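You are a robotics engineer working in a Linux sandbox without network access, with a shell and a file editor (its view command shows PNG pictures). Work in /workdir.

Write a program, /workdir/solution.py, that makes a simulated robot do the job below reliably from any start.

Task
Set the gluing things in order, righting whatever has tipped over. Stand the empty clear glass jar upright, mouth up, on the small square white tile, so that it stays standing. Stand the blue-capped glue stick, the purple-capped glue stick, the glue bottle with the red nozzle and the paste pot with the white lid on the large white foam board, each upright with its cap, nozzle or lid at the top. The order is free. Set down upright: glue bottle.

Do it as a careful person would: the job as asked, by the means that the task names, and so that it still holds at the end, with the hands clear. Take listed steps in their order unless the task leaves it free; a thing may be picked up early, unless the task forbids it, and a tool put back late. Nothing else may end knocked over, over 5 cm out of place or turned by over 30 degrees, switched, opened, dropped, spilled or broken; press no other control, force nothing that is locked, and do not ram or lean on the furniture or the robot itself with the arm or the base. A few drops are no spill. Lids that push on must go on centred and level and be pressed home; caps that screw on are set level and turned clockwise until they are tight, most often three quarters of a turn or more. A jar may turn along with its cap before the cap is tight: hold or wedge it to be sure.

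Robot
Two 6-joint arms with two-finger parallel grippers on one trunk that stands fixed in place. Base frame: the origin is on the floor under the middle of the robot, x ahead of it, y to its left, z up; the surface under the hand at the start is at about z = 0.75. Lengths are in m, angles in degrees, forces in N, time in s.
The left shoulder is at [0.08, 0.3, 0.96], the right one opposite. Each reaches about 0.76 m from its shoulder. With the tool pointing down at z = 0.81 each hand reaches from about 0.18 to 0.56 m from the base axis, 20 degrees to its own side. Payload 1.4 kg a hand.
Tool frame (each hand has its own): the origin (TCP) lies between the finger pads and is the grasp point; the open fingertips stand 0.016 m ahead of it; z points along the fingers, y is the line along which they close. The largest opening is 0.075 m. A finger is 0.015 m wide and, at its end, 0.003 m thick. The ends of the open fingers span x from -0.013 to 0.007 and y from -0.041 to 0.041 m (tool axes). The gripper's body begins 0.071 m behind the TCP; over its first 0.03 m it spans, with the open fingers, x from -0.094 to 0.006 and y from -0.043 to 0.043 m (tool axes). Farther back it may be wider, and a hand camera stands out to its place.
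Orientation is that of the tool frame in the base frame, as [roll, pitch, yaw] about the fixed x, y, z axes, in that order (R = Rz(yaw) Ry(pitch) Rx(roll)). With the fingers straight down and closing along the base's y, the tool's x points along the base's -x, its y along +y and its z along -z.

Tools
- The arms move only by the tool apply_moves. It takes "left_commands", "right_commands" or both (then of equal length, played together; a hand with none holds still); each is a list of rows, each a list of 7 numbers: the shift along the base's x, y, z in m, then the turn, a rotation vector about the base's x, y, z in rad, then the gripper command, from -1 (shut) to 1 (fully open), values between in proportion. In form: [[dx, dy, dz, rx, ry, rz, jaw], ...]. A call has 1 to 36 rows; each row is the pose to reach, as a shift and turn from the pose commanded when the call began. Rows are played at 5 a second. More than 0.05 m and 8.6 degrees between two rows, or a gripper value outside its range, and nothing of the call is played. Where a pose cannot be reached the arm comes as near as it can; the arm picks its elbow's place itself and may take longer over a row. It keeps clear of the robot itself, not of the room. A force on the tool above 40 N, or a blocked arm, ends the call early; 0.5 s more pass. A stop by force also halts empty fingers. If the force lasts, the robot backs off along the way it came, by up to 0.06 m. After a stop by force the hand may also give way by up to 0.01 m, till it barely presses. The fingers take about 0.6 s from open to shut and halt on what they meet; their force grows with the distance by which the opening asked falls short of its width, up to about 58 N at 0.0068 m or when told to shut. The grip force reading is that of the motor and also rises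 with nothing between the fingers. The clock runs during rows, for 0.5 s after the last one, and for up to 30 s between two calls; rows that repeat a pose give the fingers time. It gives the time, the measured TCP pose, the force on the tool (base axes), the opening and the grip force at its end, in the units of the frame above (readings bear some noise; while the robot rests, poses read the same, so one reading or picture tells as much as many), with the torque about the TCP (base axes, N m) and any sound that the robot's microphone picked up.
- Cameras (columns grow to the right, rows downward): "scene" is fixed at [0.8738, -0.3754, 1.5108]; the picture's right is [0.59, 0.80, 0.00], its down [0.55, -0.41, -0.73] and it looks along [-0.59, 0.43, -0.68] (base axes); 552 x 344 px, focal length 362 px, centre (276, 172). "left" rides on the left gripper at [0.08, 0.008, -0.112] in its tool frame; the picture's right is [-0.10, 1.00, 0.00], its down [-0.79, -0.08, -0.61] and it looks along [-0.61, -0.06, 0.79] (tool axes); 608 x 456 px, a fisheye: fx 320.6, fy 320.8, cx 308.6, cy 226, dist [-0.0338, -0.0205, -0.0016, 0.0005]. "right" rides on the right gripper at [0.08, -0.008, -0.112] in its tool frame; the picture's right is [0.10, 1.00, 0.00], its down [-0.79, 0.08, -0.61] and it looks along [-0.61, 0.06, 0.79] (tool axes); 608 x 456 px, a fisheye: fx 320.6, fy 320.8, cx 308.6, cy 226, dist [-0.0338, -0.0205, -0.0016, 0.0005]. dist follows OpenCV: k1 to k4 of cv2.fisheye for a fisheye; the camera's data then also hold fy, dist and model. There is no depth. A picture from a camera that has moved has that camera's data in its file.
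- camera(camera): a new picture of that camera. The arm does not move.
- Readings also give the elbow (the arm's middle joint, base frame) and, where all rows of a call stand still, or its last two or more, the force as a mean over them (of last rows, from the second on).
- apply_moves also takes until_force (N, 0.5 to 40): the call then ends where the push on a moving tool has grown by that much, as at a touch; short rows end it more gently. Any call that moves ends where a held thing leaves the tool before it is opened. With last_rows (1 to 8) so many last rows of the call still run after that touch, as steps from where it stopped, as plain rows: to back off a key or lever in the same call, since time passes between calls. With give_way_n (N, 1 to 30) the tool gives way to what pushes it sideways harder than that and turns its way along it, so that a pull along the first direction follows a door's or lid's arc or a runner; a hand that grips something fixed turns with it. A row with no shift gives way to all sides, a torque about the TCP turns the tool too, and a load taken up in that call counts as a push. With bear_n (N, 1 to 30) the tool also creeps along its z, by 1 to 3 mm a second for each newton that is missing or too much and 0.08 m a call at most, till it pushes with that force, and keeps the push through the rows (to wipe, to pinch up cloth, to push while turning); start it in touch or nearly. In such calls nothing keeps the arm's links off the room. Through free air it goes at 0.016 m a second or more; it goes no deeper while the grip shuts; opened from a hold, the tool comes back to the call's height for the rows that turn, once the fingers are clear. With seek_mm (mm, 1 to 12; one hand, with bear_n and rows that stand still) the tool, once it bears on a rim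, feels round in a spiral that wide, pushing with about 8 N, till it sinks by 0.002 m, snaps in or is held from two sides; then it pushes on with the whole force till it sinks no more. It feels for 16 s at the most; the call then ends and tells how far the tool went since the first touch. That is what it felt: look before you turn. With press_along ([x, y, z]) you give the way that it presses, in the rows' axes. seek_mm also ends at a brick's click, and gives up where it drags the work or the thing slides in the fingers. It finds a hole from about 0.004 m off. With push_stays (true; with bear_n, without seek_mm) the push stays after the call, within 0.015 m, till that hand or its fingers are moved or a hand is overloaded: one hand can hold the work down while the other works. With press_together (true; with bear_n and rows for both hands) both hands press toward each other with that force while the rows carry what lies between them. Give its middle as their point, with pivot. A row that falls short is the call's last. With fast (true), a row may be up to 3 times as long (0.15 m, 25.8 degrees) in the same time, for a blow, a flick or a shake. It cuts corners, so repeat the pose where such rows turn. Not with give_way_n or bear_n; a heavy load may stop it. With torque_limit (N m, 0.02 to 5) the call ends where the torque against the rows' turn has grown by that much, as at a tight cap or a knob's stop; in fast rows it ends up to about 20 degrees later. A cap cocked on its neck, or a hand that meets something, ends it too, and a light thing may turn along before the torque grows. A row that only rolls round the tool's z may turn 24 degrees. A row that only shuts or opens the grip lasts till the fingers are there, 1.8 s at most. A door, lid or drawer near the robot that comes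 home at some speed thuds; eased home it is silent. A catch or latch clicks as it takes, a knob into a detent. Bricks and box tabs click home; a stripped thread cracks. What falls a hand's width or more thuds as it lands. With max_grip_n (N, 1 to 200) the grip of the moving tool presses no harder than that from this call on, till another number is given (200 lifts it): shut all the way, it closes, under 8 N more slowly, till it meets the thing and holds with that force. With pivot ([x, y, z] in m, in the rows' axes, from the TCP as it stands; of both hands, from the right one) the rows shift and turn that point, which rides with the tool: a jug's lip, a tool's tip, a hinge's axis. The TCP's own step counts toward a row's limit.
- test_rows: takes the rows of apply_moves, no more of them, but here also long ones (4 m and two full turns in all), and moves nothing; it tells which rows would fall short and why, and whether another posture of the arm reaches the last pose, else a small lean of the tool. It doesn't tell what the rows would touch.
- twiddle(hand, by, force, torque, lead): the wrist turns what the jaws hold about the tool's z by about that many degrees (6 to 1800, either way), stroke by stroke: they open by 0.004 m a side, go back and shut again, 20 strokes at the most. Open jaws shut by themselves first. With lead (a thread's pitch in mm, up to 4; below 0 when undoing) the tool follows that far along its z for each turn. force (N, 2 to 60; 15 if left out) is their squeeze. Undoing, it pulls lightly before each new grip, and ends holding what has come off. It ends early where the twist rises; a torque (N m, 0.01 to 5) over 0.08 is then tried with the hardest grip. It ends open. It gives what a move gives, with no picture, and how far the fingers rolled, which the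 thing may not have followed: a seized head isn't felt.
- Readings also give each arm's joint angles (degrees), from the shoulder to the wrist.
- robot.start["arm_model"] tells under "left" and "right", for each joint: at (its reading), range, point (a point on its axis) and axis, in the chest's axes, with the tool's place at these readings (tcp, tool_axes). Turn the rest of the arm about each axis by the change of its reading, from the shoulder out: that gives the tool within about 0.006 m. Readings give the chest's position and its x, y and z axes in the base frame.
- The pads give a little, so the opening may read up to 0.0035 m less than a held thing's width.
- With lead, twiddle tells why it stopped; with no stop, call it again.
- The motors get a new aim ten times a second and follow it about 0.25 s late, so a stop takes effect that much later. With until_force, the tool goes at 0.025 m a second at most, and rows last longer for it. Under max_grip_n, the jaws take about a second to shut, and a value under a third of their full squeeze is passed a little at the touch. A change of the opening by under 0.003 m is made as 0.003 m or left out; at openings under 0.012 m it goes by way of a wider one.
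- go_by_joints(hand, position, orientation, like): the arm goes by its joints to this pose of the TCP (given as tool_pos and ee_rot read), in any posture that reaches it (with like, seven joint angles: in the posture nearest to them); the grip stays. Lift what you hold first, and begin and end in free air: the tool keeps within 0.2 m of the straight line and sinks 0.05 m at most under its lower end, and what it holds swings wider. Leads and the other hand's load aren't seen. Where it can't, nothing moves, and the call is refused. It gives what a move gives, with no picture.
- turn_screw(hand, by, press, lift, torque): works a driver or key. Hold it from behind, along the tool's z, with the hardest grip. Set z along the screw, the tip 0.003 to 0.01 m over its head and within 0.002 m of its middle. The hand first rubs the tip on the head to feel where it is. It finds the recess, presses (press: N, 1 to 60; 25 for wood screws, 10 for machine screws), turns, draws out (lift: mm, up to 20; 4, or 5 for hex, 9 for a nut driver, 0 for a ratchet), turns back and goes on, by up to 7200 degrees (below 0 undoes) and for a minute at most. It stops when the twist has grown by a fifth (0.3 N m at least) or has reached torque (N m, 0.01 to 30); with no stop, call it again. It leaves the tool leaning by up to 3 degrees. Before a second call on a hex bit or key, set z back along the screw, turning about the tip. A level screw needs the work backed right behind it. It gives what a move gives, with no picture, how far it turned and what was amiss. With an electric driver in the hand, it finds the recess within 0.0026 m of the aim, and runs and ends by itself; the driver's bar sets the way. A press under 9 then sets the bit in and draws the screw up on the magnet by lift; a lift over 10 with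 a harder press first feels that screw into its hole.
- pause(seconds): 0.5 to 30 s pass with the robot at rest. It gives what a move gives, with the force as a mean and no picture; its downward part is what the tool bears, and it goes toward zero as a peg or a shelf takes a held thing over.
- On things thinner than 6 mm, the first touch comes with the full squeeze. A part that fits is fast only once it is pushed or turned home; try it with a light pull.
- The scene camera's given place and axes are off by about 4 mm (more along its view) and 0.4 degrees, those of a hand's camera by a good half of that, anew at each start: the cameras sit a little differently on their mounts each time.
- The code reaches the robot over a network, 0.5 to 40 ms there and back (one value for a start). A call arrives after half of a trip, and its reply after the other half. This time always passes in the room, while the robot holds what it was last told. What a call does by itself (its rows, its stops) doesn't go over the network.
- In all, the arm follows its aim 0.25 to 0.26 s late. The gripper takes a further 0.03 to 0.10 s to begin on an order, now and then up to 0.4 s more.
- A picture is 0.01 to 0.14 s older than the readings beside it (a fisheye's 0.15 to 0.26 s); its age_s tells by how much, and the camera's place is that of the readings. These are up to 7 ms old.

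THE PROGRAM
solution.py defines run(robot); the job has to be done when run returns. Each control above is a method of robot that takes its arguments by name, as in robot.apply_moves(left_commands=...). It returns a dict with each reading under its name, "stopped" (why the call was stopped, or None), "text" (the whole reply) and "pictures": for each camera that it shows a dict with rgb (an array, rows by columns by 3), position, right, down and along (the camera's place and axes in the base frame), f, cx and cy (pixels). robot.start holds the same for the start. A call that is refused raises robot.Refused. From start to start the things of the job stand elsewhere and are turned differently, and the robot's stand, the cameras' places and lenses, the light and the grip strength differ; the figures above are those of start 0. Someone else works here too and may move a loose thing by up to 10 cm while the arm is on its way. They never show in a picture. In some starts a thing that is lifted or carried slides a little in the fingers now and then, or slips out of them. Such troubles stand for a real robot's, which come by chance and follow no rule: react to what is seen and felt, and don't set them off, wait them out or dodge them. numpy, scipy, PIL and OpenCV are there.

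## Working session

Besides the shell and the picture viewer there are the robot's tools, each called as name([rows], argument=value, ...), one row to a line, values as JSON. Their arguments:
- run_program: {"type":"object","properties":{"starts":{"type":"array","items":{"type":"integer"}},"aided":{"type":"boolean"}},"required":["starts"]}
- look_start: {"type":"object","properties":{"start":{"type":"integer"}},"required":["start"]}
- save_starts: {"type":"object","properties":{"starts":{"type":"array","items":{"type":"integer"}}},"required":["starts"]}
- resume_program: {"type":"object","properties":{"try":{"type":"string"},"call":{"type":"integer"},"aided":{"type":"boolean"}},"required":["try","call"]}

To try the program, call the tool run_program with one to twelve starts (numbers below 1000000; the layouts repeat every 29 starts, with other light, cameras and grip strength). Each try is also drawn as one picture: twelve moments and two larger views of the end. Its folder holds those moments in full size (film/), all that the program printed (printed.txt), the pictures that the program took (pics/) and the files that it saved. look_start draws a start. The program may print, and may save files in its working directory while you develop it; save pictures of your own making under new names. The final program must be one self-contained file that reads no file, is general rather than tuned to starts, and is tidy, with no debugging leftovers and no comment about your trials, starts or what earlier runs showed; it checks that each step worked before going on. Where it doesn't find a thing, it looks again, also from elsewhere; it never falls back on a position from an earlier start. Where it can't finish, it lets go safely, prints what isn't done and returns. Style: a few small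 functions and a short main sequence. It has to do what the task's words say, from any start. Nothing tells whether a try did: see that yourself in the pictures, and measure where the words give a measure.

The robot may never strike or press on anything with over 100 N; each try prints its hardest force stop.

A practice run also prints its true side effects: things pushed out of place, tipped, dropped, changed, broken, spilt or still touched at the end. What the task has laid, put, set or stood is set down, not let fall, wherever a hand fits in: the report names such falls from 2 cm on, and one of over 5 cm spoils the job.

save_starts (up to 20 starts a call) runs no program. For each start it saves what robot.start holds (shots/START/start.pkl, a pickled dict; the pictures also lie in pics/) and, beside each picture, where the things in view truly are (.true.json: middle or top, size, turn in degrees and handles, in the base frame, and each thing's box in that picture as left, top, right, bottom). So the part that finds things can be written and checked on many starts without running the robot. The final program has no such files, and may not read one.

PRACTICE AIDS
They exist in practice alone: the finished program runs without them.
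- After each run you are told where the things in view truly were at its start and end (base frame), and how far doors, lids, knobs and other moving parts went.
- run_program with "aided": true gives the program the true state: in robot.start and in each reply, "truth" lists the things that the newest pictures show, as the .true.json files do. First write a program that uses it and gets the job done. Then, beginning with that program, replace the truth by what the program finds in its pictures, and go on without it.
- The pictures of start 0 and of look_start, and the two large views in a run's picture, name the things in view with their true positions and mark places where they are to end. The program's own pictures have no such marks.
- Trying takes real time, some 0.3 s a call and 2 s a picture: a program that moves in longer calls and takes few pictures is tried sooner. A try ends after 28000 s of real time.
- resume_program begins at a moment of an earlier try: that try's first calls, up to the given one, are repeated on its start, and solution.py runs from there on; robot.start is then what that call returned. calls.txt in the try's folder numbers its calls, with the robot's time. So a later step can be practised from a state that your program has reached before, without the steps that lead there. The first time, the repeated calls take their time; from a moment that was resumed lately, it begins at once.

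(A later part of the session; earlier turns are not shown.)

run_program(starts=[67,69,70,71,73,74,76,101], aided=false)

```text
start 67: the program ran to its end; ended at 673 s after 344 calls; force stops 0; side effects: none; picture: runs/032_start67/film.png
truly, at the start (base frame, m): rinsing jar middle [0.491, 0.218, 0.782], turned -89.0 degrees; drip tile middle [0.258, -0.026, 0.753], turned -175.0 degrees; white glue bottle middle [0.438, -0.011, 0.837], turned 86.0 degrees; foam base board top [0.33, -0.203, 0.755], turned -90.0 degrees; glue stick middle [0.48, -0.243, 0.791], turned -90.0 degrees; glue stick middle [0.5, -0.153, 0.791], turned -90.0 degrees; paste pot middle [0.34, -0.003, 0.775], turned -90.0 degrees; glue stick cap middle [0.48, -0.243, 0.822], turned -90.0 degrees; paint pot lid middle [0.38, 0.217, 0.797], turned -90.0 degrees; paint pot middle [0.38, 0.217, 0.775], turned -90.0 degrees; blue glue stick knob middle [0.48, -0.243, 0.756], turned to -0.0 degrees (shut 0.0, open 720.0); foam base board middle [0.33, -0.203, 0.752], turned -90.0 degrees; paper swim ring middle [0.53, -0.285, 0.75], its own corners [[0.519, -0.274, 0.75], [0.519, -0.296, 0.75], [0.541, -0.296, 0.75], [0.541, -0.274, 0.75]], 100% lying open; glue stick cap middle [0.5, -0.153, 0.822], turned -90.0 degrees; paper swim ring middle [0.535, -0.215, 0.75], its own corners [[0.524, -0.204, 0.75], [0.524, -0.226, 0.75], [0.546, -0.226, 0.75], [0.546, -0.204, 0.75]], 100% lying open; purple glue stick knob middle [0.5, -0.153, 0.756], turned to -0.0 degrees (shut 0.0, open 720.0)
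truly, at the end (base frame, m): rinsing jar middle [0.261, -0.027, 0.8], turned 165.0 degrees; drip tile middle [0.258, -0.026, 0.753], turned -175.0 degrees; white glue bottle middle [0.328, -0.133, 0.842], turned 149.0 degrees; foam base board top [0.331, -0.203, 0.755], turned -90.0 degrees; glue stick middle [0.367, -0.278, 0.796], turned -31.0 degrees; glue stick middle [0.367, -0.208, 0.796], turned -90.0 degrees; paste pot middle [0.292, -0.205, 0.78], turned -105.0 degrees; glue stick cap middle [0.367, -0.278, 0.827], turned -31.0 degrees; blue glue stick knob middle [0.367, -0.278, 0.761], turned to -0.0 degrees (shut 0.0, open 720.0); glue stick cap middle [0.367, -0.208, 0.827], turned -90.0 degrees; paste pot lid middle [0.292, -0.205, 0.802], turned -105.0 degrees; paint pot lid middle [0.38, 0.217, 0.797], turned -90.0 degrees; craft paper sheet middle [0.612, 0.585, 0.75], its own corners [[0.511, 0.664, 0.75], [0.503, 0.517, 0.75], [0.713, 0.506, 0.75], [0.721, 0.653, 0.75]], 100% lying open; paint pot middle [0.38, 0.217, 0.775], turned -90.0 degrees; purple glue stick knob middle [0.367, -0.208, 0.761], turned to 0.1 degrees (shut 0.0, open 720.0); foam base board middle [0.331, -0.203, 0.752], turned -90.0 degrees
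truly, parts that move: blue glue stick knob turns from 0 (shut) to 720 (open) degrees: -0 at the start, -0 to -0 on the way, -0 at the end; purple glue stick knob turns from 0 (shut) to 720 (open) degrees: -0 at the start, -0 to 0.1 on the way, 0.1 at the end; black binder clip jaw turns from 0 (shut) to 38 (open) degrees: -0 at the start, -0 to -0 on the way, -0 at the end; black binder clip upper wire turns from 0 (shut) to 160 (open) degrees: -0 at the start, -0 to -0 on the way, -0 at the end; black binder clip lower wire turns from 0 (shut) to 160 (open) degrees: -0 at the start, -0 to -0 on the way, -0 at the end; hot glue rod slides from 0 (shut) to 45 (open) mm: 0 at the start, 0 to 0 on the way, 0 at the end
All things stand in their places.

start 69: the program ran to its end; ended at 635 s after 321 calls; force stops 0; side effects: none; picture: runs/032_start69/film.png
truly, at the start (base frame, m): rinsing jar middle [0.541, 0.208, 0.782], turned -89.0 degrees; drip tile middle [0.321, 0.207, 0.753], turned -159.0 degrees; white glue bottle middle [0.472, -0.001, 0.837], turned 52.0 degrees; foam base board top [0.38, -0.213, 0.755], turned -90.0 degrees; glue stick middle [0.53, -0.253, 0.791], turned -90.0 degrees; glue stick middle [0.55, -0.163, 0.791], turned -90.0 degrees; paste pot middle [0.39, -0.013, 0.775], turned -90.0 degrees; paint pot lid middle [0.43, 0.207, 0.797], turned -90.0 degrees; paint pot middle [0.43, 0.207, 0.775], turned -90.0 degrees; glue stick cap middle [0.53, -0.253, 0.822], turned -90.0 degrees; foam base board middle [0.38, -0.213, 0.752], turned -90.0 degrees; blue glue stick knob middle [0.53, -0.253, 0.756], turned to -0.0 degrees (shut 0.0, open 720.0); glue stick cap middle [0.55, -0.163, 0.822], turned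 -90.0 degrees; paper swim ring middle [0.58, -0.285, 0.75], its own corners [[0.569, -0.274, 0.75], [0.569, -0.296, 0.75], [0.591, -0.296, 0.75], [0.591, -0.274, 0.75]], 100% lying open; paper swim ring middle [0.585, -0.215, 0.75], its own corners [[0.574, -0.204, 0.75], [0.574, -0.226, 0.75], [0.596, -0.226, 0.75], [0.596, -0.204, 0.75]], 100% lying open; wooden parasol stand middle [0.65, -0.245, 0.763], turned -90.0 degrees
truly, at the end (base frame, m): rinsing jar middle [0.324, 0.21, 0.8], turned -164.0 degrees; drip tile middle [0.321, 0.207, 0.753], turned -159.0 degrees; white glue bottle middle [0.382, -0.147, 0.842], turned 29.0 degrees; foam base board top [0.381, -0.213, 0.755], turned -90.0 degrees; glue stick middle [0.415, -0.284, 0.796], turned -164.0 degrees; glue stick middle [0.418, -0.216, 0.796], turned -75.0 degrees; paste pot middle [0.347, -0.227, 0.78], turned -121.0 degrees; glue stick cap middle [0.415, -0.284, 0.827], turned -164.0 degrees; paste pot lid middle [0.347, -0.227, 0.802], turned -121.0 degrees; blue glue stick knob middle [0.415, -0.284, 0.761], turned to -0.0 degrees (shut 0.0, open 720.0); glue stick cap middle [0.418, -0.216, 0.827], turned -75.0 degrees; paint pot lid middle [0.43, 0.207, 0.797], turned -90.0 degrees; foam base board middle [0.381, -0.213, 0.752], turned -90.0 degrees; purple glue stick knob middle [0.418, -0.216, 0.761], turned to -0.0 degrees (shut 0.0, open 720.0)
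truly, parts that move: blue glue stick knob turns from 0 (shut) to 720 (open) degrees: -0 at the start, -0 to -0 on the way, -0 at the end; hot glue rod slides from 0 (shut) to 45 (open) mm: 0 at the start, 0 to 0 on the way, 0 at the end; purple glue stick knob turns from 0 (shut) to 720 (open) degrees: -0 at the start, -0 to -0 on the way, -0 at the end; black binder clip jaw turns from 0 (shut) to 38 (open) degrees: -0 at the start, -0 to -0 on the way, -0 at the end; black binder clip upper wire turns from 0 (shut) to 160 (open) degrees: -0 at the start, -0 to -0 on the way, -0 at the end; black binder clip lower wire turns from 0 (shut) to 160 (open) degrees: -0 at the start, -0 to -0 on the way, -0 at the end
All things stand in their places.

start 70: the program ran to its end; ended at 643 s after 320 calls; force stops 0; side effects: none; picture: runs/032_start70/film.png
truly, at the start (base frame, m): rinsing jar middle [0.541, 0.198, 0.782], turned -89.0 degrees; drip tile middle [0.327, 0.18, 0.753], turned 136.0 degrees; white glue bottle middle [0.467, 0.071, 0.837], turned -169.0 degrees; foam base board top [0.38, -0.223, 0.755], turned -90.0 degrees; glue stick middle [0.53, -0.263, 0.791], turned -90.0 degrees; glue stick middle [0.55, -0.173, 0.791], turned -90.0 degrees; paste pot middle [0.39, -0.023, 0.775], turned -90.0 degrees; paint pot lid middle [0.43, 0.197, 0.797], turned -90.0 degrees; glue stick cap middle [0.53, -0.263, 0.822], turned -90.0 degrees; foam base board middle [0.38, -0.223, 0.752], turned -90.0 degrees; paint pot middle [0.43, 0.197, 0.775], turned -90.0 degrees; blue glue stick knob middle [0.53, -0.263, 0.756], turned to -0.0 degrees (shut 0.0, open 720.0); glue stick cap middle [0.55, -0.173, 0.822], turned -90.0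 degrees; paper swim ring middle [0.58, -0.335, 0.75], its own corners [[0.569, -0.324, 0.75], [0.569, -0.346, 0.75], [0.591, -0.346, 0.75], [0.591, -0.324, 0.75]], 100% lying open; paper swim ring middle [0.585, -0.265, 0.75], its own corners [[0.574, -0.254, 0.75], [0.574, -0.276, 0.75], [0.596, -0.276, 0.75], [0.596, -0.254, 0.75]], 100% lying open; purple glue stick knob middle [0.55, -0.173, 0.756], turned to -0.0 degrees (shut 0.0, open 720.0)
truly, at the end (base frame, m): rinsing jar middle [0.327, 0.183, 0.8], turned -1.0 degrees; drip tile middle [0.327, 0.18, 0.753], turned 136.0 degrees; white glue bottle middle [0.382, -0.159, 0.842], turned -155.0 degrees; foam base board top [0.381, -0.223, 0.755], turned -90.0 degrees; glue stick middle [0.418, -0.299, 0.796], turned -90.0 degrees; glue stick middle [0.421, -0.231, 0.796], turned -120.0 degrees; paste pot middle [0.351, -0.233, 0.78], turned -90.0 degrees; glue stick cap middle [0.418, -0.299, 0.827], turned -90.0 degrees; blue glue stick knob middle [0.418, -0.299, 0.761], turned to -0.0 degrees (shut 0.0, open 720.0); paste pot lid middle [0.351, -0.233, 0.802], turned -90.0 degrees; glue stick cap middle [0.421, -0.231, 0.827], turned -120.0 degrees; foam base board middle [0.381, -0.223, 0.752], turned -90.0 degrees; purple glue stick knob middle [0.421, -0.231, 0.761], turned to 0.0 degrees (shut 0.0, open 720.0)
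truly, parts that move: blue glue stick knob turns from 0 (shut) to 720 (open) degrees: -0 at the start, -0 to -0 on the way, -0 at the end; purple glue stick knob turns from 0 (shut) to 720 (open) degrees: -0 at the start, -0 to -0 on the way, 0 at the end; black binder clip jaw turns from 0 (shut) to 38 (open) degrees: -0 at the start, -0 to -0 on the way, -0 at the end; black binder clip upper wire turns from 0 (shut) to 160 (open) degrees: -0 at the start, -0 to -0 on the way, -0 at the end; black binder clip lower wire turns from 0 (shut) to 160 (open) degrees: -0 at the start, -0 to -0 on the way, -0 at the end
All things stand in their places.

start 71: the program ran to its end; ended at 644 s after 333 calls; force stops 0; side effects: none; picture: runs/032_start71/film.png
truly, at the start (base frame, m): rinsing jar middle [0.591, 0.168, 0.782], turned -89.0 degrees; drip tile middle [0.474, 0.078, 0.753], turned 87.0 degrees; white glue bottle middle [0.549, -0.05, 0.837], turned -112.0 degrees; foam base board top [0.43, -0.253, 0.755], turned -90.0 degrees; glue stick middle [0.58, -0.293, 0.791], turned -90.0 degrees; glue stick middle [0.6, -0.203, 0.791], turned -90.0 degrees; paste pot middle [0.44, -0.053, 0.775], turned -90.0 degrees; foam base board middle [0.43, -0.253, 0.752], turned -90.0 degrees; paint pot lid middle [0.48, 0.167, 0.797], turned -90.0 degrees; glue stick cap middle [0.58, -0.293, 0.822], turned -90.0 degrees; paint pot middle [0.48, 0.167, 0.775], turned -90.0 degrees; blue glue stick knob middle [0.58, -0.293, 0.756], turned to -0.0 degrees (shut 0.0, open 720.0); glue stick cap middle [0.6, -0.203, 0.822], turned -90.0 degrees; purple glue stick knob middle [0.6, -0.203, 0.756], turned to -0.0 degrees (shut 0.0, open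 720.0); paste pot lid middle [0.44, -0.053, 0.797], turned -90.0 degrees; paper swim ring middle [0.63, -0.335, 0.75], its own corners [[0.619, -0.324, 0.75], [0.619, -0.346, 0.75], [0.641, -0.346, 0.75], [0.641, -0.324, 0.75]], 100% lying open
truly, at the end (base frame, m): rinsing jar middle [0.477, 0.078, 0.8], turned -150.0 degrees; drip tile middle [0.474, 0.078, 0.753], turned 87.0 degrees; white glue bottle middle [0.436, -0.191, 0.842], turned -149.0 degrees; foam base board top [0.43, -0.253, 0.755], turned -90.0 degrees; glue stick middle [0.472, -0.329, 0.796], turned -150.0 degrees; glue stick middle [0.469, -0.258, 0.796], turned -135.0 degrees; paste pot middle [0.401, -0.264, 0.78], turned -105.0 degrees; glue stick cap middle [0.472, -0.329, 0.827], turned -150.0 degrees; paste pot lid middle [0.401, -0.264, 0.802], turned -105.0 degrees; blue glue stick knob middle [0.472, -0.329, 0.761], turned to 0.0 degrees (shut 0.0, open 720.0); glue stick cap middle [0.469, -0.258, 0.827], turned -135.0 degrees; foam base board middle [0.43, -0.253, 0.752], turned -90.0 degrees; purple glue stick knob middle [0.469, -0.258, 0.761], turned to -0.0 degrees (shut 0.0, open 720.0)
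truly, parts that move: blue glue stick knob turns from 0 (shut) to 720 (open) degrees: -0 at the start, -0 to -0 on the way, 0 at the end; purple glue stick knob turns from 0 (shut) to 720 (open) degrees: -0 at the start, -0 to -0 on the way, -0 at the end; black binder clip jaw turns from 0 (shut) to 38 (open) degrees: -0 at the start, -0 to -0 on the way, -0 at the end; black binder clip upper wire turns from 0 (shut) to 160 (open) degrees: -0 at the start, -0 to -0 on the way, -0 at the end
All things stand in their places.

start 73: the program ran to its end; ended at 619 s after 318 calls; force stops 0; side effects: none; picture: runs/032_start73/film.png
truly, at the start (base frame, m): rinsing jar middle [0.541, 0.163, 0.782], turned -89.0 degrees; drip tile middle [0.324, 0.17, 0.753], turned 176.0 degrees; white glue bottle middle [0.487, 0.014, 0.837], turned -84.0 degrees; foam base board top [0.38, -0.258, 0.755], turned -90.0 degrees; glue stick middle [0.53, -0.298, 0.791], turned -90.0 degrees; glue stick middle [0.55, -0.208, 0.791], turned -90.0 degrees; paste pot middle [0.39, -0.058, 0.775], turned -90.0 degrees; foam base board middle [0.38, -0.258, 0.752], turned -90.0 degrees; glue stick cap middle [0.53, -0.298, 0.822], turned -90.0 degrees; paint pot lid middle [0.43, 0.162, 0.797], turned -90.0 degrees; blue glue stick knob middle [0.53, -0.298, 0.756], turned to -0.0 degrees (shut 0.0, open 720.0); paint pot middle [0.43, 0.162, 0.775], turned -90.0 degrees; glue stick cap middle [0.55, -0.208, 0.822], turned -90.0 degrees; purple glue stick knob middle [0.55, -0.208, 0.756], turned to -0.0 degrees (shut 0.0, open 720.0); paper swim ring middle [0.58, -0.335, 0.75], its own corners [[0.569, -0.324, 0.75], [0.569, -0.346, 0.75], [0.591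, -0.346, 0.75], [0.591, -0.324, 0.75]], 100% lying open; paper swim ring middle [0.585, -0.265, 0.75], its own corners [[0.574, -0.254, 0.75], [0.574, -0.276, 0.75], [0.596, -0.276, 0.75], [0.596, -0.254, 0.75]], 100% lying open
truly, at the end (base frame, m): rinsing jar middle [0.323, 0.172, 0.8], turned -169.0 degrees; drip tile middle [0.324, 0.17, 0.753], turned 176.0 degrees; white glue bottle middle [0.382, -0.188, 0.842], turned -35.0 degrees; foam base board top [0.381, -0.258, 0.755], turned -90.0 degrees; glue stick middle [0.418, -0.332, 0.796], turned -121.0 degrees; glue stick middle [0.418, -0.261, 0.796], turned -90.0 degrees; paste pot middle [0.349, -0.269, 0.78], turned -75.0 degrees; glue stick cap middle [0.418, -0.332, 0.827], turned -121.0 degrees; paste pot lid middle [0.349, -0.269, 0.802], turned -75.0 degrees; blue glue stick knob middle [0.418, -0.332, 0.761], turned to 0.3 degrees (shut 0.0, open 720.0); glue stick cap middle [0.418, -0.261, 0.827], turned -90.0 degrees; foam base board middle [0.381, -0.258, 0.752], turned -90.0 degrees; purple glue stick knob middle [0.418, -0.261, 0.761], turned to 0.1 degrees (shut 0.0, open 720.0)
truly, parts that move: blue glue stick knob turns from 0 (shut) to 720 (open) degrees: -0 at the start, -0 to 0.3 on the way, 0.3 at the end; purple glue stick knob turns from 0 (shut) to 720 (open) degrees: -0 at the start, -0 to 0.1 on the way, 0.1 at the end; black binder clip jaw turns from 0 (shut) to 38 (open) degrees: -0 at the start, -0 to -0 on the way, -0 at the end; black binder clip upper wire turns from 0 (shut) to 160 (open) degrees: -0 at the start, -0 to -0 on the way, -0 at the end; hot glue rod slides from 0 (shut) to 45 (open) mm: 0 at the start, 0 to 0 on the way, 0 at the end; glue gun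 switch slides from 0 (shut) to 8 (open) mm: 0 at the start, 0 to 0 on the way, 0 at the end; black binder clip lower wire turns from 0 (shut) to 160 (open) degrees: -0 at the start, -0 to -0 on the way, -0 at the end
All things stand in their places.

start 74: the program ran to its end; ended at 936 s after 455 calls; force stops 0; side effects: none; picture: runs/032_start74/film.png
truly, at the start (base frame, m): rinsing jar middle [0.541, 0.155, 0.782], turned -89.0 degrees; drip tile middle [0.368, 0.042, 0.753], turned 35.0 degrees; white glue bottle middle [0.507, -0.033, 0.837], turned 62.0 degrees; foam base board top [0.38, -0.266, 0.755], turned -90.0 degrees; glue stick middle [0.53, -0.306, 0.791], turned -90.0 degrees; glue stick middle [0.55, -0.216, 0.791], turned -90.0 degrees; paste pot middle [0.39, -0.066, 0.775], turned -90.0 degrees; foam base board middle [0.38, -0.266, 0.752], turned -90.0 degrees; glue stick cap middle [0.53, -0.306, 0.822], turned -90.0 degrees; paint pot lid middle [0.43, 0.154, 0.797], turned -90.0 degrees; blue glue stick knob middle [0.53, -0.306, 0.756], turned to -0.0 degrees (shut 0.0, open 720.0); glue stick cap middle [0.55, -0.216, 0.822], turned -90.0 degrees; paint pot middle [0.43, 0.154, 0.775], turned -90.0 degrees; purple glue stick knob middle [0.55, -0.216, 0.756], turned to -0.0 degrees (shut 0.0, open 720.0); paper swim ring middle [0.58, -0.335, 0.75], its own corners [[0.569, -0.324, 0.75], [0.569, -0.346, 0.75], [0.591, -0.346, 0.75], [0.591, -0.324, 0.75]], 100% lying open; paper swim ring middle [0.585, -0.265, 0.75], its own corners [[0.574, -0.254, 0.75], [0.574, -0.276, 0.75], [0.596, -0.276, 0.75], [0.596, -0.254, 0.75]], 100% lying open
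truly, at the end (base frame, m): rinsing jar middle [0.369, 0.04, 0.8], turned -123.0 degrees; drip tile middle [0.368, 0.042, 0.753], turned 35.0 degrees; white glue bottle middle [0.384, -0.203, 0.842], turned 34.0 degrees; foam base board top [0.381, -0.266, 0.755], turned -90.0 degrees; glue stick middle [0.418, -0.343, 0.796], turned -45.0 degrees; glue stick middle [0.418, -0.271, 0.796], turned -90.0 degrees; paste pot middle [0.344, -0.276, 0.78], turned -120.0 degrees; glue stick cap middle [0.418, -0.343, 0.827], turned -45.0 degrees; paste pot lid middle [0.344, -0.276, 0.802], turned -120.0 degrees; blue glue stick knob middle [0.418, -0.343, 0.761], turned to -0.0 degrees (shut 0.0, open 720.0); glue stick cap middle [0.418, -0.271, 0.827], turned -90.0 degrees; foam base board middle [0.381, -0.266, 0.752], turned -90.0 degrees; purple glue stick knob middle [0.418, -0.271, 0.761], turned to -0.0 degrees (shut 0.0, open 720.0)
truly, parts that move: blue glue stick knob turns from 0 (shut) to 720 (open) degrees: -0 at the start, -0 to -0 on the way, -0 at the end; purple glue stick knob turns from 0 (shut) to 720 (open) degrees: -0 at the start, -0 to -0 on the way, -0 at the end; black binder clip jaw turns from 0 (shut) to 38 (open) degrees: -0 at the start, -0 to -0 on the way, -0 at the end; black binder clip upper wire turns from 0 (shut) to 160 (open) degrees: -0 at the start, -0 to -0 on the way, -0 at the end; hot glue rod slides from 0 (shut) to 45 (open) mm: 0 at the start, 0 to 0 on the way, 0 at the end
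Looking again, since stopped in row 5 (left hand): the held thing left the tool; the commanded pose is now the measured one.
Looking again, since stopped in row 5 (left hand): the held thing left the tool; the commanded pose is now the measured one.
Looking again, since stopped in row 16 (left hand): the held thing left the tool; the commanded pose is now the measured one.
All things stand in their places.

start 76: the program ran to its end; ended at 646 s after 327 calls; force stops 0; side effects: none; picture: runs/032_start76/film.png
truly, at the start (base frame, m): rinsing jar middle [0.541, 0.162, 0.782], turned -89.0 degrees; drip tile middle [0.318, 0.132, 0.753], turned 72.0 degrees; white glue bottle middle [0.489, -0.08, 0.837], turned 113.0 degrees; foam base board top [0.38, -0.259, 0.755], turned -90.0 degrees; glue stick middle [0.53, -0.299, 0.791], turned -90.0 degrees; glue stick middle [0.55, -0.209, 0.791], turned -90.0 degrees; paste pot middle [0.39, -0.059, 0.775], turned -90.0 degrees; foam base board middle [0.38, -0.259, 0.752], turned -90.0 degrees; glue stick cap middle [0.53, -0.299, 0.822], turned -90.0 degrees; paint pot lid middle [0.43, 0.161, 0.797], turned -90.0 degrees; paint pot middle [0.43, 0.161, 0.775], turned -90.0 degrees; blue glue stick knob middle [0.53, -0.299, 0.756], turned to -0.0 degrees (shut 0.0, open 720.0); glue stick cap middle [0.55, -0.209, 0.822], turned -90.0 degrees; purple glue stick knob middle [0.55, -0.209, 0.756], turned to -0.0 degrees (shut 0.0, open 720.0); paper swim ring middle [0.58, -0.335, 0.75], its own corners [[0.569, -0.324, 0.75], [0.569, -0.346, 0.75], [0.591, -0.346, 0.75], [0.591, -0.324, 0.75]], 100% lying open; paper swim ring middle [0.585, -0.265, 0.75], its own corners [[0.574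, -0.254, 0.75], [0.574, -0.276, 0.75], [0.596, -0.276, 0.75], [0.596, -0.254, 0.75]], 100% lying open
truly, at the end (base frame, m): rinsing jar middle [0.316, 0.129, 0.8], turned 180.0 degrees; drip tile middle [0.318, 0.132, 0.753], turned 72.0 degrees; white glue bottle middle [0.382, -0.188, 0.842], turned 133.0 degrees; foam base board top [0.381, -0.259, 0.755], turned -90.0 degrees; glue stick middle [0.417, -0.335, 0.796], turned -60.0 degrees; glue stick middle [0.416, -0.261, 0.796], turned -134.0 degrees; paste pot middle [0.348, -0.27, 0.78], turned -45.0 degrees; glue stick cap middle [0.417, -0.335, 0.827], turned -60.0 degrees; paste pot lid middle [0.348, -0.27, 0.802], turned -45.0 degrees; blue glue stick knob middle [0.417, -0.335, 0.761], turned to 0.1 degrees (shut 0.0, open 720.0); glue stick cap middle [0.416, -0.261, 0.827], turned -134.0 degrees; foam base board middle [0.381, -0.259, 0.752], turned -90.0 degrees; purple glue stick knob middle [0.416, -0.261, 0.761], turned to 0.1 degrees (shut 0.0, open 720.0)
truly, parts that move: blue glue stick knob turns from 0 (shut) to 720 (open) degrees: -0 at the start, -0 to 0.1 on the way, 0.1 at the end; purple glue stick knob turns from 0 (shut) to 720 (open) degrees: -0 at the start, -0 to 0.1 on the way, 0.1 at the end; black binder clip jaw turns from 0 (shut) to 38 (open) degrees: -0 at the start, -0 to -0 on the way, -0 at the end; black binder clip upper wire turns from 0 (shut) to 160 (open) degrees: -0 at the start, -0 to -0 on the way, -0 at the end; black binder clip lower wire turns from 0 (shut) to 160 (open) degrees: -0 at the start, -0 to -0 on the way, -0 at the end
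All things stand in their places.

start 101: the program ran to its end; ended at 638 s after 330 calls; force stops 0; side effects: none; picture: runs/032_start101/film.png
truly, at the start (base frame, m): rinsing jar middle [0.541, 0.317, 0.782], turned -89.0 degrees; drip tile middle [0.431, 0.214, 0.753], turned -81.0 degrees; white glue bottle middle [0.502, 0.073, 0.837], turned 78.0 degrees; foam base board top [0.38, -0.104, 0.755], turned -90.0 degrees; glue stick middle [0.53, -0.144, 0.791], turned -90.0 degrees; glue stick middle [0.55, -0.054, 0.791], turned -90.0 degrees; paste pot middle [0.39, 0.096, 0.775], turned -90.0 degrees; glue stick cap middle [0.53, -0.144, 0.822], turned -90.0 degrees; paper swim ring middle [0.58, -0.335, 0.75], its own corners [[0.569, -0.324, 0.75], [0.569, -0.346, 0.75], [0.591, -0.346, 0.75], [0.591, -0.324, 0.75]], 100% lying open; paper swim ring middle [0.585, -0.265, 0.75], its own corners [[0.574, -0.254, 0.75], [0.574, -0.276, 0.75], [0.596, -0.276, 0.75], [0.596, -0.254, 0.75]], 100% lying open; foam base board middle [0.38, -0.104, 0.752], turned -90.0 degrees; blue glue stick knob middle [0.53, -0.144, 0.756], turned to -0.0 degrees (shut 0.0, open 720.0); paint pot lid middle [0.43, 0.316, 0.797], turned -90.0 degrees; wooden parasol stand middle [0.65, -0.295, 0.763], turned -90.0 degrees; paint pot middle [0.43, 0.316, 0.775], turned -90.0 degrees; glue stick cap middle [0.55, -0.054, 0.822], turned -90.0 degrees
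truly, at the end (base frame, m): rinsing jar middle [0.43, 0.211, 0.8], turned -45.0 degrees; drip tile middle [0.431, 0.214, 0.753], turned -81.0 degrees; white glue bottle middle [0.383, -0.037, 0.842], turned 37.0 degrees; glue stick middle [0.417, -0.176, 0.796], turned -90.0 degrees; glue stick middle [0.417, -0.104, 0.796], turned -30.0 degrees; paste pot middle [0.345, -0.116, 0.78], turned -90.0 degrees; paint pot lid middle [0.43, 0.316, 0.797], turned -90.0 degrees; paint pot middle [0.43, 0.316, 0.775], turned -90.0 degrees; glue stick cap middle [0.417, -0.176, 0.827], turned -90.0 degrees
truly, parts that move: blue glue stick knob turns from 0 (shut) to 720 (open) degrees: -0 at the start, -0 to -0 on the way, -0 at the end; purple glue stick knob turns from 0 (shut) to 720 (open) degrees: -0 at the start, -0 to 0.1 on the way, 0.1 at the end; black binder clip jaw turns from 0 (shut) to 38 (open) degrees: -0 at the start, -0 to -0 on the way, -0 at the end; black binder clip upper wire turns from 0 (shut) to 160 (open) degrees: -0 at the start, -0 to -0 on the way, -0 at the end; black binder clip lower wire turns from 0 (shut) to 160 (open) degrees: -0 at the start, -0 to -0 on the way, -0 at the end
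All things stand in their places.
```

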